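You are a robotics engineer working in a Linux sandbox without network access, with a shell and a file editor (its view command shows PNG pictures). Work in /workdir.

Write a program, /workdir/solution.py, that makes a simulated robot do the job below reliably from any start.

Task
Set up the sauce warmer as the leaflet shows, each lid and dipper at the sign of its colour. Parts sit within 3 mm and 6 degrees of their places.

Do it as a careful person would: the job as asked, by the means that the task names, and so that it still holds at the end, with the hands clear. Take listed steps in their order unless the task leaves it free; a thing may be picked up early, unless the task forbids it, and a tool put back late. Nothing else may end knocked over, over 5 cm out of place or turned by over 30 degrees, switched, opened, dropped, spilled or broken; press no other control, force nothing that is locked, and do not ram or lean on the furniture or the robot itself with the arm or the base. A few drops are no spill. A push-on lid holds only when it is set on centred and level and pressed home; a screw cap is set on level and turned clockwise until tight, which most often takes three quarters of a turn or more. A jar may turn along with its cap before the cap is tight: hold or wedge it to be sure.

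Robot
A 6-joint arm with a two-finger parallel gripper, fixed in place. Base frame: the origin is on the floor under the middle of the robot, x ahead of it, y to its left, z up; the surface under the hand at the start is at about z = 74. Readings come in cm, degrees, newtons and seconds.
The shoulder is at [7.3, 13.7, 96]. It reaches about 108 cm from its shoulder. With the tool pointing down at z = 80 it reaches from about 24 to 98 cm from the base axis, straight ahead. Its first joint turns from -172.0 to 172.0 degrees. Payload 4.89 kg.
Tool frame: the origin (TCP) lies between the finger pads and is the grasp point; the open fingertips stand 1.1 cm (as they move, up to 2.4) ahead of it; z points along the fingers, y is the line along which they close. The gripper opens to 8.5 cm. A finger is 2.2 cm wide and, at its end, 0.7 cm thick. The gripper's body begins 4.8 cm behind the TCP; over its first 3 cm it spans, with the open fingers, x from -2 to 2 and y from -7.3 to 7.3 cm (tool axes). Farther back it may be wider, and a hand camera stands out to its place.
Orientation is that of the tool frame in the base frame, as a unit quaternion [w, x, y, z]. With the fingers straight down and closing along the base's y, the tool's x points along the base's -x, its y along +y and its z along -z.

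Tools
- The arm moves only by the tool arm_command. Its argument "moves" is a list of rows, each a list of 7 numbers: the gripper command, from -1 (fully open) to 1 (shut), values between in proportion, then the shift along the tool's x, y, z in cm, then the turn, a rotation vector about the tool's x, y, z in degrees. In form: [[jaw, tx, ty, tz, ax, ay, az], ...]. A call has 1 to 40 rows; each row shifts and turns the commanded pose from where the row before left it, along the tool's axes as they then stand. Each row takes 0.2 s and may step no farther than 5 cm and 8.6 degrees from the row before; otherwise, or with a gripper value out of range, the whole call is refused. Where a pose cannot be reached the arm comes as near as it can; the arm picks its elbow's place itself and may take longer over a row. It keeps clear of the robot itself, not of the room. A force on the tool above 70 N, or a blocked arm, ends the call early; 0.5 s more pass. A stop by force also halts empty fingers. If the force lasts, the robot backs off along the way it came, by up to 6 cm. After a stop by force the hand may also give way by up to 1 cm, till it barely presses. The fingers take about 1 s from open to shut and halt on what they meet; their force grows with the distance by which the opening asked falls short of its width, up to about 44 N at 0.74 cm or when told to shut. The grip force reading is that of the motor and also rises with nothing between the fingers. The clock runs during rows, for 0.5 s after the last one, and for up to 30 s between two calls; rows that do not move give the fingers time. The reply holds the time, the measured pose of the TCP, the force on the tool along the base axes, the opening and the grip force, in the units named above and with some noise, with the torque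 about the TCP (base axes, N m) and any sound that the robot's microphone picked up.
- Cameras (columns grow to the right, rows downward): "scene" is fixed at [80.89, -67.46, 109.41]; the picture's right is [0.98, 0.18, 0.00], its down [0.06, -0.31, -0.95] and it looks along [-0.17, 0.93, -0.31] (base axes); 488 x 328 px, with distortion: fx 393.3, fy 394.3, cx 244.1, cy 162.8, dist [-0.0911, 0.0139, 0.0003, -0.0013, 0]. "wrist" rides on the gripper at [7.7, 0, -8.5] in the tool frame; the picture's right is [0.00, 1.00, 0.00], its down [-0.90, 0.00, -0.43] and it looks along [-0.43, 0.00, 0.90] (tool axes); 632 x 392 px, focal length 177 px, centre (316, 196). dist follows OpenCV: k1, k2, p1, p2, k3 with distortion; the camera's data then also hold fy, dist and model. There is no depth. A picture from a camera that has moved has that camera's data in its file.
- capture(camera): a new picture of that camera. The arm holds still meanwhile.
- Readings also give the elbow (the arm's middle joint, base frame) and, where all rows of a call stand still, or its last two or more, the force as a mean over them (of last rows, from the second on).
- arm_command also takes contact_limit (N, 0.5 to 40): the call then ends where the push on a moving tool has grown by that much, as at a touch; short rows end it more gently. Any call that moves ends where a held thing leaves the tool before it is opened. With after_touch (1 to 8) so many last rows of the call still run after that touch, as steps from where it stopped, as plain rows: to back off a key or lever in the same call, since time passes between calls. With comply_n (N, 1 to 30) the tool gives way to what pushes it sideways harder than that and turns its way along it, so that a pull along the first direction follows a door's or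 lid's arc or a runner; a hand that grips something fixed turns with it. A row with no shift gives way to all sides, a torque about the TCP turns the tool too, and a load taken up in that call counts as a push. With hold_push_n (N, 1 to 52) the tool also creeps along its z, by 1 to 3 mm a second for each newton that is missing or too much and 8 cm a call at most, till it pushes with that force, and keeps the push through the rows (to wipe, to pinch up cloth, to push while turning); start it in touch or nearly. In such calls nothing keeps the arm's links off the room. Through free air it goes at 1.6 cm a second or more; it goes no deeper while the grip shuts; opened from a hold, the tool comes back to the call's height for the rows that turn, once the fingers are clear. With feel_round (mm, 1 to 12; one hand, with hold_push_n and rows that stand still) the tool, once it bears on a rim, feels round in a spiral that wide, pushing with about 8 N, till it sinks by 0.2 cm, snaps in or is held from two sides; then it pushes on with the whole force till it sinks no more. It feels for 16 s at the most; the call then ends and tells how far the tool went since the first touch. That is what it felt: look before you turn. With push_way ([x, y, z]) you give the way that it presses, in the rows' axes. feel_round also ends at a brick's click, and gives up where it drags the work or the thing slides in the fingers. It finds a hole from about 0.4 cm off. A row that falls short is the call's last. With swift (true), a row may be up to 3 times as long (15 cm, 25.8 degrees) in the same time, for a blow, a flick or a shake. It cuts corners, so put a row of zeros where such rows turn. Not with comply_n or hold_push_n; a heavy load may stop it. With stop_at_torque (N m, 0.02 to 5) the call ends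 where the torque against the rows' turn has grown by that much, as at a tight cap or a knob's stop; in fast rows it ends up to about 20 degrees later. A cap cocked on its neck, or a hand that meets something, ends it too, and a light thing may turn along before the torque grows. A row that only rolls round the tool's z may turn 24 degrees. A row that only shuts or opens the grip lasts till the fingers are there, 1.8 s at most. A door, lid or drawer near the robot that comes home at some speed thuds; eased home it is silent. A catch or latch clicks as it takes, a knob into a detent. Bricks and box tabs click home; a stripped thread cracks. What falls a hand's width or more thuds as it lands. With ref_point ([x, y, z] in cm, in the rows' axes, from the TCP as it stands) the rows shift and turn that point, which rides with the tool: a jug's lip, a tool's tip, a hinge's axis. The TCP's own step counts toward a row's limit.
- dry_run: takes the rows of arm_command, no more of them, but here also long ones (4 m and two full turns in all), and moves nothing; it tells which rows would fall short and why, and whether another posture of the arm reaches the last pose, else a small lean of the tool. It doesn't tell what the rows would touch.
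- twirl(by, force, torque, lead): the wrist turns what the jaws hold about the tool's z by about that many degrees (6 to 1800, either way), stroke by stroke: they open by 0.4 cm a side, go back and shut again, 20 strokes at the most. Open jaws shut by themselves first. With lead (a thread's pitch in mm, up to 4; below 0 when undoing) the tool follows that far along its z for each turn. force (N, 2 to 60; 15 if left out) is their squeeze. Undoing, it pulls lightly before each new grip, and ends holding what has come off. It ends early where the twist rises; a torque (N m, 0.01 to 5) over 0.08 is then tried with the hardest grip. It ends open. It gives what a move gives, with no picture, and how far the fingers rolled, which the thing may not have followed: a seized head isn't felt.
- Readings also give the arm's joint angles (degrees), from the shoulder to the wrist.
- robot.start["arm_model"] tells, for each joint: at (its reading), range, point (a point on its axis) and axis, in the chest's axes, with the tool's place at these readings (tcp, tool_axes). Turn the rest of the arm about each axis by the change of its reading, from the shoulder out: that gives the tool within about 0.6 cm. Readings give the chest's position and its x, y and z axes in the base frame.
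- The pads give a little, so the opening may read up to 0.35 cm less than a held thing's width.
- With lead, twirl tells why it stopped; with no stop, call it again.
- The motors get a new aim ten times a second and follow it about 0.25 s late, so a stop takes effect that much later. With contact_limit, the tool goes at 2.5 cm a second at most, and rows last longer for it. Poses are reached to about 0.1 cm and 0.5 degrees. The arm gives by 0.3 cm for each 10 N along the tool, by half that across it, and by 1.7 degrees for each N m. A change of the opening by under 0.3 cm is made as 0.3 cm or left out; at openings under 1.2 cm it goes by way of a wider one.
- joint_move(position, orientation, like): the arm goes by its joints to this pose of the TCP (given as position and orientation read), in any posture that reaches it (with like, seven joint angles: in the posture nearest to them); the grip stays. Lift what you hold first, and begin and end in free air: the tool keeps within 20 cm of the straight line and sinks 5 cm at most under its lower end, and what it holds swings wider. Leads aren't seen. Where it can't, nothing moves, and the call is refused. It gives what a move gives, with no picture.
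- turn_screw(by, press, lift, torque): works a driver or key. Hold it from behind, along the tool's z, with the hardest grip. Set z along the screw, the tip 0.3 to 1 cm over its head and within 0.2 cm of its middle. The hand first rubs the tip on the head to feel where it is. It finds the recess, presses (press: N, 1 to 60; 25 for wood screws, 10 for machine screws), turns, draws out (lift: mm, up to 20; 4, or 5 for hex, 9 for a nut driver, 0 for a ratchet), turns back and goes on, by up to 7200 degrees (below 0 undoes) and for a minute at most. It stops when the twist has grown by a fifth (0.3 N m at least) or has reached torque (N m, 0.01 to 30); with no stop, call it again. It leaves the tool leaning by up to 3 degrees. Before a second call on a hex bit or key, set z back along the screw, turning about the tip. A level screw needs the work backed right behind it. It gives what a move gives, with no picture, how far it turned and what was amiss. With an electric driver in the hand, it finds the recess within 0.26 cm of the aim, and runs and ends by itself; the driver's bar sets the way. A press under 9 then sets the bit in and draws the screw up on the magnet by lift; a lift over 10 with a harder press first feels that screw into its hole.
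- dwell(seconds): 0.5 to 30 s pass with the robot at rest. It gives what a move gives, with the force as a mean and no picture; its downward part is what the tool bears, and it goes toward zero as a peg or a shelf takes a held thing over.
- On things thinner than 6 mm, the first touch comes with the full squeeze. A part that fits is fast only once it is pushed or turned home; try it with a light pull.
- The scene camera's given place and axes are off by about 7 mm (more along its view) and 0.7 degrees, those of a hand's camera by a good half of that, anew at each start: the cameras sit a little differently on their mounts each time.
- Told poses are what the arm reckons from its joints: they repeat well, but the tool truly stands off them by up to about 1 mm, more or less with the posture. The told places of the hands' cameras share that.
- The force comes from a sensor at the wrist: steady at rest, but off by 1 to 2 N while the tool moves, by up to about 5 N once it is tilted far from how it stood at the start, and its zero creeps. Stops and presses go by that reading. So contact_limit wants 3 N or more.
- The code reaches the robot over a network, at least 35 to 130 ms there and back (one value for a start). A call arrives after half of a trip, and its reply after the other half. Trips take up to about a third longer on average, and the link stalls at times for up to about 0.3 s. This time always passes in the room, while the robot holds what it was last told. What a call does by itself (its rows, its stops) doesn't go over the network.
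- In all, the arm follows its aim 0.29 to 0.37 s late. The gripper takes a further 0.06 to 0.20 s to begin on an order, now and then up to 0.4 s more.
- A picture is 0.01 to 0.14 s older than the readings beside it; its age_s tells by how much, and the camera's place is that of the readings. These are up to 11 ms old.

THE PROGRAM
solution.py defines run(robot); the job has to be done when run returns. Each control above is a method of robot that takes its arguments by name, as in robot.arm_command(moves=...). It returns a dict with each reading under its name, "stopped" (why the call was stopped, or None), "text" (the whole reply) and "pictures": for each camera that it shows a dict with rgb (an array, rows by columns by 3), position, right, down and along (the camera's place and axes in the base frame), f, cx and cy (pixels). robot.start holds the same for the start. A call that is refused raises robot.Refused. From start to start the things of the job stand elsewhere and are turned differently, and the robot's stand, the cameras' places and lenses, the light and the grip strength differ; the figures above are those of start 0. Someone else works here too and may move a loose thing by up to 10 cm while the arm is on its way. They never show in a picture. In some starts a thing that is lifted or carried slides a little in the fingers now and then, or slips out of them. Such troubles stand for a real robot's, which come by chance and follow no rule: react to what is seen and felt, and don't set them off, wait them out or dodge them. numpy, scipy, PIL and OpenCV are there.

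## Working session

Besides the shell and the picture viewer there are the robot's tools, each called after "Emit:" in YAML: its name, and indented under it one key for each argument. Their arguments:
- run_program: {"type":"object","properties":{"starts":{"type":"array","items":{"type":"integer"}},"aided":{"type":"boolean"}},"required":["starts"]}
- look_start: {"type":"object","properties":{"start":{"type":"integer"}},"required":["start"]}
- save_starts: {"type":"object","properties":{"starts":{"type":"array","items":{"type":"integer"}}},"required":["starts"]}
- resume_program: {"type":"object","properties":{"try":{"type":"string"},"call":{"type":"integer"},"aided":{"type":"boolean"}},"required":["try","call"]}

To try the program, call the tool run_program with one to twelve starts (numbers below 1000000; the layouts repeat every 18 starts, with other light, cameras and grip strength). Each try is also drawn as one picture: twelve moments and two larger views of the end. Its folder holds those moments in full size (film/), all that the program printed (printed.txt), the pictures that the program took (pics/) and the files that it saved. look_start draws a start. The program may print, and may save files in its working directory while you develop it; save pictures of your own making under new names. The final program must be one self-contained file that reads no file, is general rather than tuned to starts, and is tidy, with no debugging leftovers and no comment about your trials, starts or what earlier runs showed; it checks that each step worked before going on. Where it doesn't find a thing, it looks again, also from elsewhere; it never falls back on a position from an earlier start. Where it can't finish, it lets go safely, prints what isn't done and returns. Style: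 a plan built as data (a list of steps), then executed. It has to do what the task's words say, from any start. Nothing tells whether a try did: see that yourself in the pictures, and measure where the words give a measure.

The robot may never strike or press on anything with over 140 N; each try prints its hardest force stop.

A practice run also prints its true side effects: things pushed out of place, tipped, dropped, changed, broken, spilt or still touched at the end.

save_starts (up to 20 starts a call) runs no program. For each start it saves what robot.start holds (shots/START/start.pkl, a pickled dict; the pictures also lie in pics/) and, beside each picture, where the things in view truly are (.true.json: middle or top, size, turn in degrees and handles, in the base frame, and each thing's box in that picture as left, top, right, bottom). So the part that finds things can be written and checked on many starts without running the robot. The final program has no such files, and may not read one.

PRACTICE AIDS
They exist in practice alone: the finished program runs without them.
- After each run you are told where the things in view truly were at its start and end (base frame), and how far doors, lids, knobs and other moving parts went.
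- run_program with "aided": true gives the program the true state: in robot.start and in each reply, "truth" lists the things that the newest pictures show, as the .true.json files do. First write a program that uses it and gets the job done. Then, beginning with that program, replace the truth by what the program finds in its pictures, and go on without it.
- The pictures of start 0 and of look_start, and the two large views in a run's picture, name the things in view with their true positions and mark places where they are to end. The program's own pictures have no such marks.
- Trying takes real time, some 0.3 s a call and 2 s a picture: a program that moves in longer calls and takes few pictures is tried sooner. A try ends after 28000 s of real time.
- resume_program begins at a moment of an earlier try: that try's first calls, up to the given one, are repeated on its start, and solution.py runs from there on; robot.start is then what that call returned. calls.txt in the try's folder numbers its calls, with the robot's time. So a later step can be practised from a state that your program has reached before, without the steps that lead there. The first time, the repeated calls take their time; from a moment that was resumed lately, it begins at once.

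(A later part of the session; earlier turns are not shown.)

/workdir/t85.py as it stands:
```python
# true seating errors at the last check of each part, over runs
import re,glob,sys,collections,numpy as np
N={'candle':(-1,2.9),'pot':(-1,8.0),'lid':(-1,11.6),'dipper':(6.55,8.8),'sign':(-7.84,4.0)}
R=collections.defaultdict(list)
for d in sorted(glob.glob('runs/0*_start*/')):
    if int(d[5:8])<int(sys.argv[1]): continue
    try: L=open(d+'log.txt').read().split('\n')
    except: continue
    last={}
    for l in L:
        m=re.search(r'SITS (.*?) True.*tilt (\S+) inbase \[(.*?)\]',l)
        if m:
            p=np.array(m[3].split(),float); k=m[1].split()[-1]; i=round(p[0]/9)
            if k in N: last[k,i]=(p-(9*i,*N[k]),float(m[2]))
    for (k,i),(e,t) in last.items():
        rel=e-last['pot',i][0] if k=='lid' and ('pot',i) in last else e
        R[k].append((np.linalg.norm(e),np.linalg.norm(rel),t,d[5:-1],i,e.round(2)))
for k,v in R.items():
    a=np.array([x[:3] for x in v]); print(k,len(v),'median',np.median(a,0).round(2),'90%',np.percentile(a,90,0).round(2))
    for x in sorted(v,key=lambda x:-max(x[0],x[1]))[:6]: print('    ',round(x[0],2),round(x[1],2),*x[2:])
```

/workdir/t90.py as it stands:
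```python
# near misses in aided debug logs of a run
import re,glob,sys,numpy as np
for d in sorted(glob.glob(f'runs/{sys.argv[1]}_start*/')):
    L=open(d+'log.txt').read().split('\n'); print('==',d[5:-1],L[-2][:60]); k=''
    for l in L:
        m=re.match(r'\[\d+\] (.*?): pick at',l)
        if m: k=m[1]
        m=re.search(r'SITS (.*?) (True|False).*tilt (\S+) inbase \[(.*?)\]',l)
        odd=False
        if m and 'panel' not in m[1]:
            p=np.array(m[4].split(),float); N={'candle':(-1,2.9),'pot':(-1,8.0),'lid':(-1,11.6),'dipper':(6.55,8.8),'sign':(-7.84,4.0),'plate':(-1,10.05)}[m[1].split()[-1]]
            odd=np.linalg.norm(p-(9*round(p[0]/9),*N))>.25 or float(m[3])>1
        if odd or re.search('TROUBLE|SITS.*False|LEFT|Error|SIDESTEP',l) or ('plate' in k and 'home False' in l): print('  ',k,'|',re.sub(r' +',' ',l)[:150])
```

Emit:
run_program:
  starts: [94,95,96,97,98,99,100,101,102,103,104,105]
  aided: true

```text
start 94: the program ran to its end; ended at 835 s after 429 calls; force stops 0; side effects: none; picture: runs/064_start94/film.png
truly, at the start (base frame, cm): warmer base middle [59.9, 23.3, 77.0], turned -44.0 degrees; warming candle middle [57.6, -6.4, 76.1], turned 130.0 degrees; sauce pot middle [19.6, 37.5, 77.6], turned -44.0 degrees; yellow knob lid middle [83.2, -8.4, 76.6], turned -44.0 degrees; yellow dipper middle [85.6, 11.4, 82.0], turned -133.0 degrees; yellow dhal sign middle [67.5, -10.5, 77.2], turned -44.0 degrees; warming candle middle [36.4, 19.8, 76.1], turned -24.0 degrees; sauce pot middle [27.6, 45.7, 77.6], turned -44.0 degrees; green knob lid middle [90.9, 5.7, 76.6], turned 55.0 degrees; green dipper middle [75.8, -4.4, 82.0], turned -165.0 degrees; green chutney sign middle [71.3, -6.6, 77.2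], turned -44.0 degrees; warming candle middle [46.9, 18.1, 76.1], turned -141.0 degrees; sauce pot middle [36.9, 56.9, 77.6], turned 76.0 degrees; red knob lid middle [78.1, -22.4, 76.4], turned 149.0 degrees; red dipper middle [79.4, 4.1, 82.0], turned -65.0 degrees; red sambal sign middle [61.0, -4.3, 77.2], turned -44.0 degrees
truly, at the end (base frame, cm): warmer base middle [59.9, 23.3, 77.0], turned -44.0 degrees; warming candle middle [59.3, 22.5, 77.9], turned 160.0 degrees; sauce pot middle [52.8, 28.9, 83.0], turned -74.0 degrees; yellow knob lid middle [52.8, 28.9, 86.6], turned -14.0 degrees; yellow dipper middle [58.0, 34.2, 83.8], turned -44.0 degrees; yellow dhal sign middle [48.1, 24.0, 79.0], turned -44.0 degrees; warming candle middle [52.8, 28.8, 77.9], turned -22.0 degrees; sauce pot middle [65.6, 16.3, 83.0], turned -69.0 degrees; green knob lid middle [59.2, 22.6, 86.6], turned 70.0 degrees; green dipper middle [64.5, 28.0, 83.8], turned -44.0 degrees; green chutney sign middle [54.5, 17.7, 79.0], turned -44.0 degrees; sauce pot middle [59.2, 22.6, 83.0], turned 31.0 degrees; red knob lid middle [65.7, 16.3, 86.6], turned -151.0 degrees; red dipper middle [71.0, 21.8, 83.8], turned -44.0 degrees; red sambal sign middle [61.0, 11.4, 79.0], turned -44.0 degrees; end panel middle [49.2, 32.4, 81.4], turned -44.0 degrees
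the warmer is set up

start 95: the program ran to its end; ended at 938 s after 487 calls; force stops 0; side effects: none; picture: runs/064_start95/film.png
truly, at the start (base frame, cm): warmer base middle [57.4, 21.2, 77.0], turned -46.0 degrees; warming candle middle [58.0, 1.1, 76.1], turned 6.0 degrees; sauce pot middle [10.2, 39.1, 77.2], turned 64.0 degrees; yellow knob lid middle [77.7, -14.3, 76.6], turned -112.0 degrees; yellow dipper middle [84.5, 8.2, 82.0], turned 47.0 degrees; yellow dhal sign middle [64.1, -12.8, 77.2], turned -46.0 degrees; warming candle middle [42.5, 16.5, 76.1], turned -145.0 degrees; sauce pot middle [26.1, 41.9, 77.6], turned 131.0 degrees; green knob lid middle [93.4, -3.8, 76.6], turned 12.0 degrees; green dipper middle [72.4, -4.7, 82.0], turned -46.0 degrees; green chutney sign middle [68.0, -9.0, 77.2], turned -46.0 degrees; warming candle middle [30.4, 13.8, 75.8], turned 105.0 degrees; sauce pot middle [30.4, 54.4, 77.6], turned 127.0 degrees; red knob lid middle [67.9, -22.5, 76.6], turned 174.0 degrees; red dipper middle [79.6, -0.6, 82.0], turned -34.0 degrees; red sambal sign middle [57.8, -6.4, 77.2], turned -46.0 degrees
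truly, at the end (base frame, cm): warmer base middle [57.5, 21.2, 77.0], turned -46.0 degrees; warming candle middle [56.7, 20.5, 77.9], turned -37.0 degrees; sauce pot middle [63.0, 14.2, 83.0], turned -3.0 degrees; yellow knob lid middle [50.4, 27.0, 86.6], turned -82.0 degrees; yellow dipper middle [55.8, 32.3, 83.8], turned -45.0 degrees; yellow dhal sign middle [45.6, 22.2, 79.0], turned 134.0 degrees; warming candle middle [50.5, 27.0, 77.9], turned -145.0 degrees; sauce pot middle [50.4, 27.0, 83.0], turned 115.0 degrees; green knob lid middle [56.7, 20.5, 86.6], turned 27.0 degrees; green dipper middle [62.2, 25.9, 83.8], turned -46.0 degrees; green chutney sign middle [51.9, 15.7, 79.0], turned -45.0 degrees; warming candle middle [63.1, 14.1, 77.9], turned 150.0 degrees; sauce pot middle [56.8, 20.5, 83.0], turned 95.0 degrees; red knob lid middle [63.0, 14.3, 86.6], turned -156.0 degrees; red dipper middle [68.4, 19.4, 83.8], turned -46.0 degrees; red sambal sign middle [58.1, 9.3, 79.0], turned -46.0 degrees
middle candle: the arm was stopped on its way: stopped in row 9: the held thing left the tool; the commanded pose is now the measured one
the warmer is set up

start 96: the program ran to its end; ended at 993 s after 510 calls; force stops 0; side effects: none; picture: runs/064_start96/film.png
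truly, at the start (base frame, cm): warmer base middle [58.2, 12.1, 77.0], turned -45.0 degrees; warming candle middle [36.5, 3.9, 76.1], turned 75.0 degrees; sauce pot middle [13.8, 25.8, 77.6], turned 147.0 degrees; yellow knob lid middle [81.0, -19.9, 76.6], turned -45.0 degrees; yellow dipper middle [87.3, -3.3, 82.0], turned 131.0 degrees; yellow dhal sign middle [65.3, -21.9, 77.2], turned -45.0 degrees; warming candle middle [46.9, -4.7, 76.1], turned 26.0 degrees; sauce pot middle [22.7, 40.7, 77.3], turned -90.0 degrees; green knob lid middle [91.4, -11.5, 76.6], turned 32.0 degrees; green dipper middle [73.5, -13.6, 82.0], turned -45.0 degrees; green chutney sign middle [69.2, -18.0, 77.2], turned -45.0 degrees; warming candle middle [48.6, 3.7, 76.1], turned 151.0 degrees; sauce pot middle [34.5, 48.4, 77.6], turned -29.0 degrees; red knob lid middle [74.6, -36.1, 76.2], turned 165.0 degrees; red dipper middle [78.6, -8.5, 82.0], turned -45.0 degrees; red sambal sign middle [58.9, -15.5, 77.2], turned -45.0 degrees
truly, at the end (base frame, cm): warmer base middle [58.2, 12.1, 77.0], turned -45.0 degrees; warming candle middle [57.6, 11.4, 77.9], turned 91.0 degrees; sauce pot middle [63.8, 5.0, 83.0], turned 73.0 degrees; yellow knob lid middle [51.0, 17.7, 86.6], turned -15.0 degrees; yellow dipper middle [56.3, 23.1, 83.8], turned -45.0 degrees; yellow dhal sign middle [46.3, 12.9, 79.0], turned 136.0 degrees; warming candle middle [51.1, 17.8, 77.9], turned 57.0 degrees; sauce pot middle [57.5, 11.4, 83.0], turned -152.0 degrees; green knob lid middle [57.5, 11.4, 86.6], turned 48.0 degrees; green dipper middle [62.8, 16.8, 83.8], turned -45.0 degrees; green chutney sign middle [52.7, 6.5, 79.0], turned -44.0 degrees; sauce pot middle [51.1, 17.7, 83.0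], turned -42.0 degrees; red knob lid middle [63.8, 5.0, 86.6], turned -166.0 degrees; red dipper middle [69.2, 10.4, 83.8], turned -45.0 degrees; red sambal sign middle [59.0, 0.2, 79.0], turned -45.0 degrees; end panel middle [67.4, 1.4, 81.4], turned -45.0 degrees
left panel: it slipped out of the fingers
the warmer is set up

start 97: the program ran to its end; ended at 836 s after 432 calls; force stops 0; side effects: none; picture: runs/064_start97/film.png
truly, at the start (base frame, cm): warmer base middle [56.3, 14.3, 77.0], turned -46.0 degrees; warming candle middle [34.0, 9.6, 76.1], turned 17.0 degrees; sauce pot middle [14.2, 30.5, 77.6], turned -70.0 degrees; yellow knob lid middle [81.9, -17.7, 76.6], turned 86.0 degrees; yellow dipper middle [83.3, -3.8, 82.0], turned -91.0 degrees; yellow dhal sign middle [62.7, -19.8, 77.2], turned -46.0 degrees; warming candle middle [38.4, -0.5, 76.1], turned -129.0 degrees; sauce pot middle [21.7, 40.8, 77.6], turned 22.0 degrees; green knob lid middle [94.0, -8.1, 76.3], turned -61.0 degrees; green dipper middle [68.6, -9.0, 82.0], turned -79.0 degrees; green chutney sign middle [66.7, -16.0, 77.2], turned -46.0 degrees; warming candle middle [49.1, -7.5, 76.1], turned 70.0 degrees; sauce pot middle [29.3, 51.8, 77.2], turned 163.0 degrees; red knob lid middle [69.0, -32.6, 76.6], turned -140.0 degrees; red dipper middle [74.1, -3.8, 82.0], turned -136.0 degrees; red sambal sign middle [56.5, -13.3, 77.2], turned -46.0 degrees
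truly, at the end (base frame, cm): warmer base middle [56.3, 14.3, 77.0], turned -46.0 degrees; warming candle middle [61.9, 7.0, 77.9], turned 16.0 degrees; sauce pot middle [61.8, 7.2, 83.0], turned -124.0 degrees; yellow knob lid middle [49.4, 20.1, 86.6], turned 116.0 degrees; yellow dipper middle [54.8, 25.3, 83.8], turned -46.0 degrees; yellow dhal sign middle [44.5, 15.3, 79.0], turned -46.0 degrees; warming candle middle [49.4, 20.0, 77.9], turned -98.0 degrees; sauce pot middle [49.4, 20.0, 83.0], turned -4.0 degrees; green knob lid middle [55.7, 13.6, 86.6], turned -46.0 degrees; green dipper middle [61.0, 18.7, 83.8], turned -47.0 degrees; green chutney sign middle [50.7, 8.9, 79.0], turned -46.0 degrees; warming candle middle [55.6, 13.5, 77.9], turned 99.0 degrees; sauce pot middle [55.7, 13.6, 83.0], turned 106.0 degrees; red knob lid middle [61.8, 7.2, 86.6], turned -110.0 degrees; red dipper middle [67.3, 12.3, 83.8], turned -46.0 degrees; red sambal sign middle [56.9, 2.4, 79.0], turned -46.0 degrees
the warmer is set up

start 98: the program ran to its end; ended at 1613 s after 775 calls; force stops 0; side effects: none; picture: runs/064_start98/film.png
truly, at the start (base frame, cm): warmer base middle [50.8, 26.3, 77.0], turned -45.0 degrees; warming candle middle [48.5, 6.2, 76.1], turned -160.0 degrees; sauce pot middle [10.5, 40.7, 77.6], turned -45.0 degrees; yellow knob lid middle [78.4, -10.1, 76.3], turned 175.0 degrees; yellow dipper middle [76.4, 11.0, 82.0], turned -45.0 degrees; yellow dhal sign middle [58.2, -7.5, 77.2], turned -45.0 degrees; warming candle middle [44.8, 12.9, 76.1], turned -80.0 degrees; sauce pot middle [19.3, 51.1, 77.6], turned -44.0 degrees; green knob lid middle [89.5, 5.1, 76.3], turned -63.0 degrees; green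 dipper middle [66.3, 0.8, 82.0], turned -45.0 degrees; green chutney sign middle [62.0, -3.6, 77.2], turned -45.0 degrees; warming candle middle [37.8, 21.1, 76.1], turned -49.0 degrees; sauce pot middle [25.2, 58.9, 77.6], turned -48.0 degrees; red knob lid middle [66.4, -16.8, 76.6], turned -122.0 degrees; red dipper middle [71.4, 5.9, 82.0], turned -45.0 degrees; red sambal sign middle [51.7, -1.2, 77.2], turned -45.0 degrees
truly, at the end (base frame, cm): warmer base middle [50.8, 26.3, 77.0], turned -45.0 degrees; sauce pot middle [56.6, 19.4, 83.0], turned 21.0 degrees; yellow knob lid middle [43.8, 31.9, 86.6], turned -140.0 degrees; yellow dipper middle [48.9, 37.3, 83.8], turned -44.0 degrees; yellow dhal sign middle [38.9, 27.1, 79.0], turned -44.0 degrees; warming candle middle [50.2, 25.6, 77.9], turned -64.0 degrees; sauce pot middle [50.0, 25.8, 83.0], turned -84.0 degrees; green knob lid middle [50.0, 25.8, 86.6], turned -48.0 degrees; green dipper middle [55.5, 31.0, 83.8], turned -44.0 degrees; green chutney sign middle [45.3, 20.8, 79.0], turned -44.0 degrees; warming candle middle [56.6, 19.3, 77.9], turned -19.0 degrees; sauce pot middle [43.8, 31.9, 83.0], turned -106.0 degrees; red knob lid middle [56.7, 19.4, 86.6], turned -95.0 degrees; red dipper middle [61.8, 24.8, 83.8], turned -45.0 degrees; red sambal sign middle [51.7, 14.5, 79.0], turned -45.0 degrees; end panel middle [60.1, 15.8, 81.4], turned -44.0 degrees
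left pot: the arm was stopped on its way: stopped in row 9: the held thing left the tool; the commanded pose is now the measured one
left pot: it slipped out of the fingers
middle pot: not where it was: pot
right pot: the fingers met something
right pot: it did not stay as it was put down
green dipper: the arm was stopped on its way: stopped in row 7: the held thing left the tool; the commanded pose is now the measured one
the warmer is set up

start 99: the program ran to its end; ended at 1669 s after 750 calls; force stops 0; side effects: none; picture: runs/064_start99/film.png
truly, at the start (base frame, cm): warmer base middle [63.8, 27.9, 77.0], turned -45.0 degrees; warming candle middle [43.2, 16.4, 76.1], turned 130.0 degrees; sauce pot middle [17.3, 42.8, 77.6], turned -55.0 degrees; yellow knob lid middle [93.1, -2.8, 76.6], turned -92.0 degrees; yellow dipper middle [100.7, 20.9, 75.7], turned -42.0 degrees; yellow dhal sign middle [70.9, -6.0, 77.2], turned -45.0 degrees; warming candle middle [48.3, 22.3, 76.1], turned -48.0 degrees; sauce pot middle [31.8, 50.8, 77.6], turned -45.0 degrees; green knob lid middle [101.0, 8.1, 76.2], turned 101.0 degrees; green dipper middle [78.9, 0.5, 82.0], turned -17.0 degrees; green chutney sign middle [74.8, -2.2, 77.2], turned -45.0 degrees; warming candle middle [66.1, -9.5, 75.7], turned -25.0 degrees; sauce pot middle [44.8, 63.2, 77.4], turned -78.0 degrees; red knob lid middle [81.5, -15.2, 76.6], turned 8.0 degrees; red dipper middle [83.8, 9.7, 82.0], turned 8.0 degrees; red sambal sign middle [64.5, 0.3, 77.2], turned -45.0 degrees
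truly, at the end (base frame, cm): warmer base middle [63.8, 27.9, 77.0], turned -45.0 degrees; sauce pot middle [56.8, 33.6, 83.0], turned -132.0 degrees; yellow knob lid middle [56.8, 33.6, 86.6], turned -62.0 degrees; yellow dipper middle [62.2, 38.9, 83.8], turned -45.0 degrees; yellow dhal sign middle [51.9, 28.8, 79.0], turned 135.0 degrees; sauce pot middle [63.2, 27.2, 83.0], turned -84.0 degrees; green knob lid middle [63.2, 27.2, 86.6], turned 55.0 degrees; green dipper middle [68.5, 32.6, 83.8], turned -45.0 degrees; green chutney sign middle [58.4, 22.4, 79.0], turned -45.0 degrees; sauce pot middle [69.6, 20.7, 83.0], turned -118.0 degrees; red knob lid middle [69.6, 20.7, 86.6], turned 38.0 degrees; red dipper middle [74.8, 26.1, 83.8], turned -44.0 degrees; red sambal sign middle [64.6, 16.0, 79.0], turned -45.0 degrees; end panel middle [53.2, 37.1, 81.4], turned 135.0 degrees; end panel middle [73.0, 17.3, 81.4], turned 135.0 degrees; pot rack middle [63.2, 27.2, 85.0], turned -45.0 degrees
left panel: the arm was stopped on its way: stopped in row 6: the held thing left the tool; the commanded pose is now the measured one
left panel: the arm was stopped on its way: stopped in row 10: the held thing left the tool; the commanded pose is now the measured one
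right panel: not where it was: base
top plate: the arm was stopped on its way: stopped in row 5: the held thing left the tool; the commanded pose is now the measured one
the warmer is set up

start 100: the program ran to its end; ended at 1182 s after 622 calls; force stops 0; side effects: none; picture: runs/064_start100/film.png
truly, at the start (base frame, cm): warmer base middle [45.5, -23.5, 77.0], turned -90.0 degrees; warming candle middle [31.7, -23.4, 76.1], turned -169.0 degrees; sauce pot middle [26.4, 17.0, 77.6], turned 127.0 degrees; yellow knob lid middle [42.3, -64.2, 76.6], turned 163.0 degrees; yellow dipper middle [55.9, -48.6, 82.0], turned 25.0 degrees; yellow dhal sign middle [26.5, -52.5, 77.2], turned -90.0 degrees; warming candle middle [20.9, -7.3, 75.8], turned 125.0 degrees; sauce pot middle [39.5, 17.0, 77.6], turned 51.0 degrees; green knob lid middle [56.7, -58.8, 76.5], turned -164.0 degrees; green dipper middle [36.3, -50.0, 82.0], turned 51.0 degrees; green chutney sign middle [32.0, -52.5, 77.2], turned -90.0 degrees; warming candle middle [30.9, -13.3, 76.1], turned -96.0 degrees; sauce pot middle [52.8, 19.1, 77.6], turned 100.0 degrees; red knob lid middle [22.3, -63.3, 76.6], turned 150.0 degrees; red dipper middle [45.4, -52.5, 82.0], turned -90.0 degrees; red sambal sign middle [26.5, -43.5, 77.2], turned -90.0 degrees
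truly, at the end (base frame, cm): warmer base middle [45.5, -23.5, 77.0], turned -90.0 degrees; warming candle middle [44.5, -14.5, 77.9], turned -149.0 degrees; sauce pot middle [44.5, -32.5, 83.0], turned 54.0 degrees; yellow knob lid middle [44.6, -14.4, 86.6], turned -166.0 degrees; yellow dipper middle [52.1, -14.5, 83.8], turned -91.0 degrees; yellow dhal sign middle [37.7, -14.5, 79.0], turned -90.0 degrees; warming candle middle [44.5, -32.5, 77.9], turned 163.0 degrees; sauce pot middle [44.5, -23.5, 83.0], turned 6.0 degrees; green knob lid middle [44.5, -23.5, 86.6], turned -161.0 degrees; green dipper middle [52.0, -23.5, 83.8], turned -90.0 degrees; green chutney sign middle [37.7, -23.5, 79.0], turned -90.0 degrees; warming candle middle [44.5, -23.5, 77.9], turned -82.0 degrees; sauce pot middle [44.6, -14.4, 83.0], turned 87.0 degrees; red knob lid middle [44.5, -32.4, 86.6], turned -180.0 degrees; red dipper middle [52.1, -32.5, 83.8], turned -90.0 degrees; red sambal sign middle [37.7, -32.4, 79.0], turned 90.0 degrees
left pot: it slipped out of the fingers
right pot: the arm was stopped on its way: stopped in row 13: the held thing left the tool; the commanded pose is now the measured one
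the warmer is set up

start 101: the program ran to its end; ended at 877 s after 450 calls; force stops 0; side effects: none; picture: runs/064_start101/film.png
truly, at the start (base frame, cm): warmer base middle [58.5, 18.6, 77.0], turned -44.0 degrees; warming candle middle [34.1, 16.6, 76.1], turned 169.0 degrees; sauce pot middle [18.1, 32.8, 77.6], turned -44.0 degrees; yellow knob lid middle [81.7, -13.1, 76.6], turned -44.0 degrees; yellow dipper middle [84.2, 3.4, 82.0], turned -44.0 degrees; yellow dhal sign middle [66.0, -15.3, 77.2], turned -44.0 degrees; warming candle middle [38.7, 10.9, 76.1], turned 34.0 degrees; sauce pot middle [27.8, 42.2, 77.6], turned 10.0 degrees; green knob lid middle [92.4, -1.5, 76.6], turned 125.0 degrees; green dipper middle [74.1, -6.9, 82.0], turned -44.0 degrees; green chutney sign middle [69.8, -11.3, 77.2], turned -44.0 degrees; warming candle middle [53.5, -11.1, 75.7], turned -42.0 degrees; sauce pot middle [32.7, 57.0, 77.3], turned -76.0 degrees; red knob lid middle [77.6, -26.0, 76.4], turned -69.0 degrees; red dipper middle [79.0, -0.9, 82.0], turned 54.0 degrees; red sambal sign middle [59.6, -9.0, 77.2], turned -44.0 degrees
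truly, at the end (base frame, cm): warmer base middle [58.5, 18.6, 77.0], turned -44.0 degrees; sauce pot middle [51.4, 24.2, 83.0], turned -60.0 degrees; yellow knob lid middle [51.4, 24.2, 86.6], turned -15.0 degrees; yellow dipper middle [56.7, 29.6, 83.8], turned -45.0 degrees; yellow dhal sign middle [46.6, 19.2, 79.0], turned -44.0 degrees; warming candle middle [57.8, 17.8, 77.9], turned 48.0 degrees; sauce pot middle [57.8, 17.9, 83.0], turned -27.0 degrees; green knob lid middle [57.8, 17.8, 86.6], turned 142.0 degrees; green dipper middle [63.1, 23.3, 83.8], turned -44.0 degrees; green chutney sign middle [53.1, 13.0, 79.0], turned -44.0 degrees; warming candle middle [64.3, 11.6, 77.9], turned -12.0 degrees; sauce pot middle [64.3, 11.7, 83.0], turned -132.0 degrees; red knob lid middle [64.3, 11.6, 86.6], turned -39.0 degrees; red dipper middle [69.6, 17.0, 83.8], turned -44.0 degrees; red sambal sign middle [59.5, 6.7, 79.0], turned -44.0 degrees; end panel middle [47.8, 27.6, 81.4], turned -44.0 degrees
the warmer is set up

start 102: the program ran to its end; ended at 882 s after 456 calls; force stops 0; side effects: none; picture: runs/064_start102/film.png
truly, at the start (base frame, cm): warmer base middle [57.3, 34.9, 77.0], turned -44.0 degrees; warming candle middle [33.5, 23.5, 75.7], turned -166.0 degrees; sauce pot middle [15.9, 48.5, 77.6], turned 70.0 degrees; yellow knob lid middle [80.5, 3.2, 76.6], turned -44.0 degrees; yellow dipper middle [81.2, 22.7, 82.0], turned 58.0 degrees; yellow dhal sign middle [64.8, 1.1, 77.2], turned -44.0 degrees; warming candle middle [36.8, 33.2, 76.1], turned 112.0 degrees; sauce pot middle [24.9, 57.3, 77.6], turned -44.0 degrees; green knob lid middle [90.4, 9.1, 76.6], turned -49.0 degrees; green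 dipper middle [72.9, 9.4, 82.0], turned -44.0 degrees; green chutney sign middle [68.6, 5.0, 77.2], turned -44.0 degrees; warming candle middle [50.3, 9.4, 76.1], turned 43.0 degrees; sauce pot middle [33.0, 67.3, 77.6], turned 62.0 degrees; red knob lid middle [71.4, -7.9, 76.6], turned -99.0 degrees; red dipper middle [77.9, 14.6, 82.0], turned -44.0 degrees; red sambal sign middle [58.3, 7.4, 77.2], turned -44.0 degrees
truly, at the end (base frame, cm): warmer base middle [57.3, 34.9, 77.0], turned -44.0 degrees; sauce pot middle [56.5, 34.1, 83.0], turned 25.0 degrees; yellow knob lid middle [50.0, 40.4, 86.6], turned -15.0 degrees; yellow dipper middle [55.4, 46.0, 83.8], turned -44.0 degrees; yellow dhal sign middle [45.3, 35.7, 79.0], turned 136.0 degrees; warming candle middle [50.1, 40.4, 77.9], turned 97.0 degrees; sauce pot middle [50.1, 40.4, 83.0], turned -64.0 degrees; green knob lid middle [56.5, 34.1, 86.6], turned -33.0 degrees; green dipper middle [61.8, 39.7, 83.8], turned -45.0 degrees; green chutney sign middle [51.8, 29.3, 79.0], turned -44.0 degrees; warming candle middle [56.6, 34.2, 77.9], turned 72.0 degrees; sauce pot middle [63.0, 28.0, 83.0], turned 36.0 degrees; red knob lid middle [63.0, 28.0, 86.6], turned -69.0 degrees; red dipper middle [68.3, 33.4, 83.8], turned -44.0 degrees; red sambal sign middle [58.3, 23.0, 79.0], turned -44.0 degrees; end panel middle [46.5, 44.0, 81.4], turned -44.0 degrees
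the warmer is set up

start 103: the program ran to its end; ended at 1223 s after 654 calls; force stops 0; side effects: none; picture: runs/064_start103/film.png
truly, at the start (base frame, cm): warmer base middle [59.4, 19.1, 77.0], turned -45.0 degrees; warming candle middle [36.6, 15.0, 76.1], turned 172.0 degrees; sauce pot middle [14.5, 34.4, 77.6], turned 98.0 degrees; yellow knob lid middle [82.2, -12.9, 76.6], turned -45.0 degrees; yellow dipper middle [87.2, 3.7, 82.0], turned -157.0 degrees; yellow dhal sign middle [66.5, -14.8, 77.2], turned -45.0 degrees; warming candle middle [61.9, -18.7, 75.7], turned -63.0 degrees; sauce pot middle [21.8, 43.1, 77.6], turned 136.0 degrees; green knob lid middle [94.5, -7.3, 76.6], turned 173.0 degrees; green dipper middle [74.7, -6.6, 82.0], turned -45.0 degrees; green chutney sign middle [70.4, -11.0, 77.2], turned -45.0 degrees; warming candle middle [42.1, 5.8, 76.1], turned 32.0 degrees; sauce pot middle [33.4, 53.0, 77.6], turned -61.0 degrees; red knob lid middle [74.1, -21.1, 76.6], turned -45.0 degrees; red dipper middle [79.4, 2.9, 82.0], turned 125.0 degrees; red sambal sign middle [60.1, -8.5, 77.2], turned -45.0 degrees
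truly, at the end (base frame, cm): warmer base middle [59.4, 19.1, 77.0], turned -45.0 degrees; sauce pot middle [52.5, 24.7, 83.0], turned 64.0 degrees; yellow knob lid middle [52.5, 24.6, 86.6], turned -18.0 degrees; yellow dipper middle [57.7, 30.2, 83.8], turned -46.0 degrees; yellow dhal sign middle [47.6, 19.9, 79.0], turned 135.0 degrees; warming candle middle [65.1, 11.9, 77.9], turned -34.0 degrees; sauce pot middle [58.7, 18.3, 83.0], turned 81.0 degrees; green knob lid middle [58.7, 18.4, 86.6], turned -169.0 degrees; green dipper middle [64.1, 23.8, 83.8], turned -46.0 degrees; green chutney sign middle [53.9, 13.6, 79.0], turned -45.0 degrees; warming candle middle [58.7, 18.5, 77.9], turned 49.0 degrees; sauce pot middle [65.1, 12.0, 83.0], turned -90.0 degrees; red knob lid middle [65.1, 12.0, 86.6], turned -15.0 degrees; red dipper middle [70.5, 17.4, 83.8], turned -45.0 degrees; red sambal sign middle [60.2, 7.2, 79.0], turned -44.0 degrees; end panel middle [48.8, 28.3, 81.4], turned -45.0 degrees
right panel: it does not go into its seat
yellow lid: the arm was stopped on its way: stopped in row 6: the held thing left the tool; the commanded pose is now the measured one
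green lid: the arm was stopped on its way: stopped in row 5: the held thing left the tool; the commanded pose is now the measured one
the warmer is set up

start 104: the program ran to its end; ended at 1334 s after 687 calls; force stops 0; side effects: none; picture: runs/064_start104/film.png
truly, at the start (base frame, cm): warmer base middle [70.5, 23.0, 77.0], turned 139.0 degrees; warming candle middle [56.2, 16.2, 76.1], turned -132.0 degrees; sauce pot middle [32.3, 34.9, 77.6], turned -46.0 degrees; yellow knob lid middle [94.4, -13.2, 76.6], turned -46.0 degrees; yellow dipper middle [99.3, 4.8, 82.0], turned -149.0 degrees; yellow dhal sign middle [78.5, -14.8, 77.2], turned -46.0 degrees; warming candle middle [55.2, 1.3, 75.7], turned 67.0 degrees; sauce pot middle [39.0, 42.9, 77.6], turned 147.0 degrees; green knob lid middle [108.5, -4.9, 76.6], turned -105.0 degrees; green dipper middle [87.0, -6.7, 82.0], turned -46.0 degrees; green chutney sign middle [82.5, -11.0, 77.2], turned -46.0 degrees; warming candle middle [69.7, -0.1, 76.1], turned 114.0 degrees; sauce pot middle [48.6, 52.3, 77.6], turned -38.0 degrees; red knob lid middle [86.0, -21.1, 76.6], turned -46.0 degrees; red dipper middle [92.2, -1.7, 82.0], turned -46.0 degrees; red sambal sign middle [72.3, -8.3, 77.2], turned -46.0 degrees
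truly, at the end (base frame, cm): warmer base middle [70.5, 23.0, 77.0], turned 139.0 degrees; warming candle middle [78.0, 17.8, 77.9], turned -142.0 degrees; sauce pot middle [71.3, 23.8, 83.0], turned -97.0 degrees; yellow knob lid middle [78.0, 17.8, 86.6], turned -27.0 degrees; yellow dipper middle [73.0, 12.0, 83.8], turned 139.0 degrees; yellow dhal sign middle [82.4, 23.0, 79.0], turned 139.0 degrees; warming candle middle [64.3, 29.6, 77.9], turned 99.0 degrees; sauce pot middle [78.0, 17.8, 83.0], turned 160.0 degrees; green knob lid middle [71.3, 23.8, 86.6], turned -91.0 degrees; green dipper middle [66.2, 18.0, 83.8], turned 139.0 degrees; green chutney sign middle [75.6, 28.9, 79.0], turned -41.0 degrees; warming candle middle [71.1, 23.7, 77.9], turned 134.0 degrees; sauce pot middle [64.3, 29.6, 83.0], turned -83.0 degrees; red knob lid middle [64.3, 29.6, 86.6], turned -11.0 degrees; red dipper middle [59.4, 23.9, 83.8], turned 138.0 degrees; red sambal sign middle [68.8, 34.7, 79.0], turned -40.0 degrees
top plate: it slipped out of the fingers
middle pot: it slipped out of the fingers
green lid: it has slid far in the fingers
green lid: it slipped out of the fingers
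yellow dipper: it has slid far in the fingers
the warmer is set up

start 105: the program ran to its end; ended at 913 s after 491 calls; force stops 0; side effects: none; picture: runs/064_start105/film.png
truly, at the start (base frame, cm): warmer base middle [57.2, 21.7, 77.0], turned -44.0 degrees; warming candle middle [34.4, 14.5, 76.1], turned 137.0 degrees; sauce pot middle [13.0, 38.0, 77.6], turned -94.0 degrees; yellow knob lid middle [80.4, -10.0, 76.6], turned -44.0 degrees; yellow dipper middle [82.8, 6.5, 82.0], turned -44.0 degrees; yellow dhal sign middle [64.6, -12.1, 77.2], turned -44.0 degrees; warming candle middle [35.5, 23.2, 76.1], turned -147.0 degrees; sauce pot middle [20.1, 48.8, 77.3], turned 43.0 degrees; green knob lid middle [91.7, 1.6, 76.6], turned -134.0 degrees; green dipper middle [72.8, -3.8, 82.0], turned -44.0 degrees; green chutney sign middle [68.5, -8.2, 77.2], turned -44.0 degrees; warming candle middle [47.9, 6.6, 76.1], turned -51.0 degrees; sauce pot middle [30.1, 55.6, 77.6], turned 55.0 degrees; red knob lid middle [72.3, -18.3, 76.6], turned -44.0 degrees; red dipper middle [77.8, 1.4, 82.0], turned -44.0 degrees; red sambal sign middle [58.2, -5.8, 77.2], turned -44.0 degrees
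truly, at the end (base frame, cm): warmer base middle [57.2, 21.7, 77.0], turned -44.0 degrees; warming candle middle [56.5, 21.0, 77.9], turned 138.0 degrees; sauce pot middle [50.1, 27.2, 83.0], turned -124.0 degrees; yellow knob lid middle [50.1, 27.2, 86.6], turned -14.0 degrees; yellow dipper middle [55.2, 32.7, 83.8], turned -44.0 degrees; yellow dhal sign middle [45.2, 22.5, 79.0], turned -45.0 degrees; warming candle middle [62.9, 14.8, 77.9], turned -164.0 degrees; sauce pot middle [62.9, 14.7, 83.0], turned -22.0 degrees; green knob lid middle [56.6, 21.0, 86.6], turned -119.0 degrees; green dipper middle [61.7, 26.3, 83.8], turned -44.0 degrees; green chutney sign middle [51.7, 16.1, 79.0], turned -44.0 degrees; warming candle middle [50.1, 27.3, 77.9], turned -35.0 degrees; sauce pot middle [56.6, 21.0, 83.0], turned 12.0 degrees; red knob lid middle [62.9, 14.7, 86.6], turned -29.0 degrees; red dipper middle [68.1, 20.0, 83.8], turned -44.0 degrees; red sambal sign middle [58.1, 9.9, 79.0], turned -44.0 degrees
middle pot: the fingers did not close on it as they should
the warmer is set up
```

```bash
cd /workdir && python3 t90.py 064 && python3 t85.py 64 | grep -v "^    "
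```

```text
== 064_start100 [622] END 1627s real, cpu 175s, clock 1182.1
   left pot | [199] TROUBLE it slipped out of the fingers [-40.5 0.5 9.6]
   right pot | [289] TROUBLE the arm was stopped on its way: stopped in row 13: the held thing left the tool; the commanded pose is now the measured one [-18.5 -4.5 
== 064_start101 [450] END 1346s real, cpu 128s, clock 876.7
== 064_start102 [456] END 1355s real, cpu 132s, clock 882.2
== 064_start103 [654] END 1728s real, cpu 170s, clock 1223.3
   right panel | [201] TROUBLE it does not go into its seat [14.1 5.8 13.1]
   top plate | [252] home False [-0.02 0.07 0.33] stopped
   top plate | [259] home False [-0.04 0.11 0.41] stopped
   top plate | [269] home False [-0.04 -0.11 0.21] stopped
   yellow lid | [351] TROUBLE the arm was stopped on its way: stopped in row 6: the held thing left the tool; the commanded pose is now the measured one [38.6 0. 19.7
   green lid | [426] TROUBLE the arm was stopped on its way: stopped in row 5: the held thing left the tool; the commanded pose is now the measured one [43.4 12.7 17
== 064_start104 [687] END 1679s real, cpu 187s, clock 1333.8
   top plate | [152] TROUBLE it slipped out of the fingers [-25.4 4.1 7. ]
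   middle pot | [295] TROUBLE it slipped out of the fingers [-38.7 -11.5 8. ]
   green lid | [415] TROUBLE it has slid far in the fingers [-3.7 7.5 17.7]
   green lid | [439] TROUBLE it slipped out of the fingers [ -0.1 -10.1 7. ]
   yellow dipper | [528] TROUBLE it has slid far in the fingers [30.4 15.4 18.6]
== 064_start105 [491] END 1340s real, cpu 133s, clock 913.2
   middle pot | [220] TROUBLE the fingers did not close on it as they should [-43. 11.9 11.4]
== 064_start94 [429] END 1209s real, cpu 116s, clock 834.8
== 064_start95 [487] END 1342s real, cpu 146s, clock 937.8
   middle candle | [81] TROUBLE the arm was stopped on its way: stopped in row 9: the held thing left the tool; the commanded pose is now the measured one [0. 5.4 9.4]
== 064_start96 [510] END 1400s real, cpu 144s, clock 993.0
   left panel | [121] TROUBLE it slipped out of the fingers [20.8 -2. 12.2]
== 064_start97 [432] END 1242s real, cpu 118s, clock 836.1
== 064_start98 [775] END 2104s real, cpu 383s, clock 1612.6
   left pot | [182] TROUBLE the arm was stopped on its way: stopped in row 9: the held thing left the tool; the commanded pose is now the measured one [-20.1 -0.9 1
   left pot | [243] TROUBLE it slipped out of the fingers [-39.7 2. 8.2]
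   middle pot | [312] TROUBLE not where it was: pot [-40. -1. 11.5]
   right pot | [356] TROUBLE the fingers met something [-8.8 5.5 15.2]
   right pot | [383] SIDESTEP [-1.45 -0.38 0. ]
   right pot | [402] TROUBLE it did not stay as it was put down [-37. 4.5 18.5]
   green dipper | [553] TROUBLE the arm was stopped on its way: stopped in row 7: the held thing left the tool; the commanded pose is now the measured one [14.9 7.3 29.
== 064_start99 [750] END 2186s real, cpu 388s, clock 1669.0
   left panel | [114] TROUBLE the arm was stopped on its way: stopped in row 6: the held thing left the tool; the commanded pose is now the measured one [ 9.1 0.5 15.
   left panel | [171] TROUBLE the arm was stopped on its way: stopped in row 10: the held thing left the tool; the commanded pose is now the measured one [-3.6 3. 17.
   right panel | [250] TROUBLE not where it was: base [14.1 8.3 13.9]
   top plate | [294] TROUBLE the arm was stopped on its way: stopped in row 5: the held thing left the tool; the commanded pose is now the measured one [-22.8 -2.9 1
candle 36 median [0.08 0.08 0.  ] 90% [0.13 0.13 0.  ]
pot 36 median [0.09 0.09 0.  ] 90% [0.18 0.18 0.  ]
lid 36 median [0.09 0.03 0.  ] 90% [0.21 0.11 0.  ]
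dipper 36 median [0.09 0.09 0.  ] 90% [0.15 0.15 0.  ]
sign 36 median [0.07 0.07 0.  ] 90% [0.12 0.12 0.  ]
```

```bash
cd /workdir && awk -F'[][]' '$2>=112 && $2<=285' runs/064_start103/log.txt | grep -v "DRY" | sed 's/CMD {.*}/FEEL/; s/  */ /g' | cut -c1-130 | head -120
```

```text
[114] refit candle True e0.47 c1.0 s0.9 [ 0.1 -0.01 -0.02] [-0.1 0.1 -0.2]
[118] hold w4.33 e0.56 c1.0 s0.6 [ 0.01 -0.17 0. ] [ 1.7 0.9 -0. ] | true [ 0.11 -0.06 -0.17] tilt 17
[121] hold w4.33 e0.60 c1.0 s0.6 [0. 0. 0.] [-0. 0. -0.] | true [ 0.09 0.02 -0.16] tilt 2
[125] no slide after all
[125] hold w4.33 e0.58 c1.0 s0.6 [0. 0. 0.] [ 0. -0. 0.] | true [ 0.06 -0.03 -0.19] tilt 2
[127] home True [ 0.02 -0. 0.1 ] stopped
[130] SITS candle True [-0.09 0.04 -0. ] [ 0.3 -0.3 -0. ] | true [-0.01 -0.02 -0.14] tilt 0 inbase [ 9.12 -1.03 2.9 ]
[130] left panel: pick at [20.8 -2. 4.6] tilt 0 cost 0.2 w0.5 lean 0/0 clr 1.5/3.0 hid 0.0
[138] hold w0.48 e0.29 c1.0 s0.8 [ 0.07 -0. -0. ] [ 0. 0.6 -0. ] 
[143] SLID w0.48 e0.39 c1.0 s0.7 [-0.04 -0. 0.47] [ 0. -1.4 0. ] 
[145] hold w0.48 e0.34 c1.0 s0.7 [0. 0. 0.] [-0. -0. 0.] 
[150] home True [ 0.04 -0.06 0.39] stopped
[153] SITS panel True [ 0.06 -0.02 -0. ] [ 0.1 0.2 -0.8] 
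[153] right panel: pick at [20.8 10.8 4.6] tilt 0 cost 0.9 w0.5 lean 15/15 clr 1.5/3.0 hid 0.0
[163] SLID w0.48 e0.37 c1.0 s0.7 [ 0.04 0. -0.94] [-0. -2.4 -0. ] 
[166] hold w0.48 e0.38 c1.0 s0.6 [0. 0. 0.] [ 0. -0. -0.] 
[168] hold w0.48 e0.28 c1.0 s0.7 [0. 0. 0.] [-0. 0. 0.] 
[171] home False [0.06 0.02 2.58] stopped
[173] hold w0.53 e0.25 c1.0 s0.7 [0. 0. 0.] [ 0. 0. -0.] 
[175] hold w0.53 e0.26 c1.0 s0.8 [0. 0. 0.] [-0. -0. 0.] 
[176] home False [ 0.08 -0.01 2.59] stopped
[177] FEEL None | ['the tool went since the first touch: [-0.21, 0.1, -0.13]']
[178] hold w0.53 e0.19 c1.0 s0.7 [0. 0. 0.] [-0. -0. 0.] 
[178] home False [-0.17 -0.1 2.47] no stop
[180] hold w0.53 e0.22 c1.0 s0.6 [0. 0. 0.] [-0. 0. 0.] 
[182] hold w0.53 e0.38 c1.0 s0.7 [0. 0. 0.] [-0. -0. 0.] 
[187] home False [-0.04 0.06 2.47] stopped
[188] FEEL None | ['the tool went since the first touch: [-0.18, 0.07, -0.11]']
[189] hold w0.48 e0.13 c1.0 s0.7 [0. 0. 0.] [ 0. -0. -0.] 
[189] home False [-0.16 -0.03 2.38] no stop
[191] hold w0.53 e0.17 c1.0 s0.7 [0. 0. 0.] [ 0. 0. -0.] 
[193] hold w0.48 e0.14 c1.0 s0.7 [0. 0. 0.] [ 0. -0. -0.] 
[196] home False [0.05 0.06 2.4 ] stopped
[197] FEEL stopped in row 3: it sank and bears again, or is held from two sides; the commanded pose is now the measured one | ['th
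[200] no slide after all
[200] hold w0.53 e0.29 c1.0 s0.7 [0. 0. 0.] [-0. 0. 0.] 
[200] home False [ 0.09 -0.03 3.81] no stop
[201] TROUBLE it does not go into its seat [14.1 5.8 13.1]
[204] hold w0.48 e0.24 c1.0 s0.7 [0. 0. 0.] [-0. -0. 0.] 
[216] search panel 3 ['e0.66 c1.0 s1.1'] 1s
[216] cands ['e0.66 c1.0 s1.1 [ 8.9 -10. 4.6] t0']
[216] examine panel True e0.66 c1.0 s1.1 [-0.04 0.06 -2.38] [ 0.3 0.3 -0.9] 
[216] right panel: pick at [ 8.9 -10. 4.6] tilt 0 cost 0.6 w0.5 lean 0/0 clr 3.0/3.0 hid 0.0
[225] hold w0.48 e0.25 c1.0 s0.8 [-0.02 0. -0. ] [-0. -0.1 0. ] 
[228] hold w0.48 e0.22 c1.0 s0.7 [0. 0. 0.] [ 0. 0. -0.] 
[230] hold w0.48 e0.32 c1.0 s0.7 [0. 0. 0.] [ 0. 0. -0.] 
[232] home True [-0. 0.02 -0.03] stopped
[235] SITS panel True [-0. 0.02 -0. ] [-0.1 0. -1.4] 
[235] top plate: pick at [-25.5 0. 1.8] tilt 0 cost 3.0 w1.45 lean 43/43 clr 0.7/3.0 hid 0.3
[244] SLID w1.36 e0.88 c1.0 s0.2 [-0.06 -0.03 0.42] [-0.1 0.5 0.8] 
[247] SLID w1.36 e0.78 c1.0 s0.2 [ 0.26 -0.19 -0.01] [-0.7 -1.1 -0.7] 
[247] refit panel True e0.54 c1.0 s0.3 [-0.06 0.08 -0. ] [ 0.1 -0. 0.3]
[247] refit panel True e0.00 c1.0 s0.0 [-0. 0. -0.] [-0. -0. 0.]
[249] hold w1.36 e0.75 c1.0 s0.2 [-0.01 0.01 -0. ] [0.1 0.1 0.1] 
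[249] refit panel True e0.00 c1.0 s0.0 [-0. 0. 0.] [ 0. 0. -0.]
[252] hold w1.36 e0.70 c1.0 s0.2 [ 0.02 -0.09 -0.09] [-1.1 -0.8 -0.2] 
[252] home False [-0.02 0.07 0.33] stopped
[254] hold w1.36 e0.75 c1.0 s0.2 [0.04 0.06 0.06] [ 0.6 -0.5 0.1] 
[254] refit panel True e0.00 c1.0 s0.0 [-0. -0. -0.] [-0. -0. 0.]
[256] hold w1.36 e0.75 c1.0 s0.2 [-0.04 -0. 0.03] [ 0.2 -0. 0. ] 
[256] refit panel True e0.00 c1.0 s0.0 [0. 0. 0.] [ 0. 0. -0.]
[258] home True [-0.03 0.07 0.29] stopped
[259] hold w1.36 e0.67 c1.0 s0.2 [ 0.05 -0.09 -0.07] [-1.5 -0.9 -0.1] 
[259] home False [-0.04 0.11 0.41] stopped
[261] hold w1.36 e0.76 c1.0 s0.2 [0. 0.01 0.01] [ 0.3 -0.2 0.2] 
[261] refit panel True e0.00 c1.0 s0.0 [ 0. 0. -0.] [-0. 0. -0.]
[263] hold w1.36 e0.77 c1.0 s0.2 [0.01 0.03 0.01] [ 0. 0.2 -0.1] 
[263] refit panel True e0.00 c1.0 s0.0 [-0. 0. 0.] [ 0. -0. 0.]
[268] home True [-0.04 -0.01 0.26] stopped
[269] hold w1.36 e0.74 c1.0 s0.2 [-0.1 0.04 0.03] [-0.7 -0. 0.6] 
[269] home False [-0.04 -0.11 0.21] stopped
[271] hold w1.36 e0.77 c1.0 s0.2 [ 0.07 -0.01 -0.03] [-0.1 -0.4 -0.4] 
[271] refit panel True e0.00 c1.0 s0.0 [-0. -0. -0.] [ 0. -0. 0.]
[273] hold w1.36 e0.79 c1.0 s0.2 [-0.03 -0.02 -0. ] [ 0.1 -0.1 0.1] 
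[273] refit panel True e0.00 c1.0 s0.0 [ 0. -0. 0.] [-0. -0. 0.]
[278] home True [-0.06 -0.13 -0.08] stopped
[279] hold w1.32 e0.67 c1.0 s0.2 [-0.01 -0.02 -0.02] [-0.2 0. 0.3] 
[279] home True [-0.06 -0.14 -0.06] stopped
[282] refit plate True e0.80 c1.0 s0.3 [-0.13 -0.08 -0.03] [ 0.4 -0.3 0. ]
[282] SITS plate True [ 0.06 -0.08 -0.03] [ 0.4 -0.3 0.1] 
[282] left pot: pick at [-42.6 -14.4 2.6] tilt 0 cost 0.0 w8.3 lean 0/0 clr 1.5/2.1 hid 0.0
```

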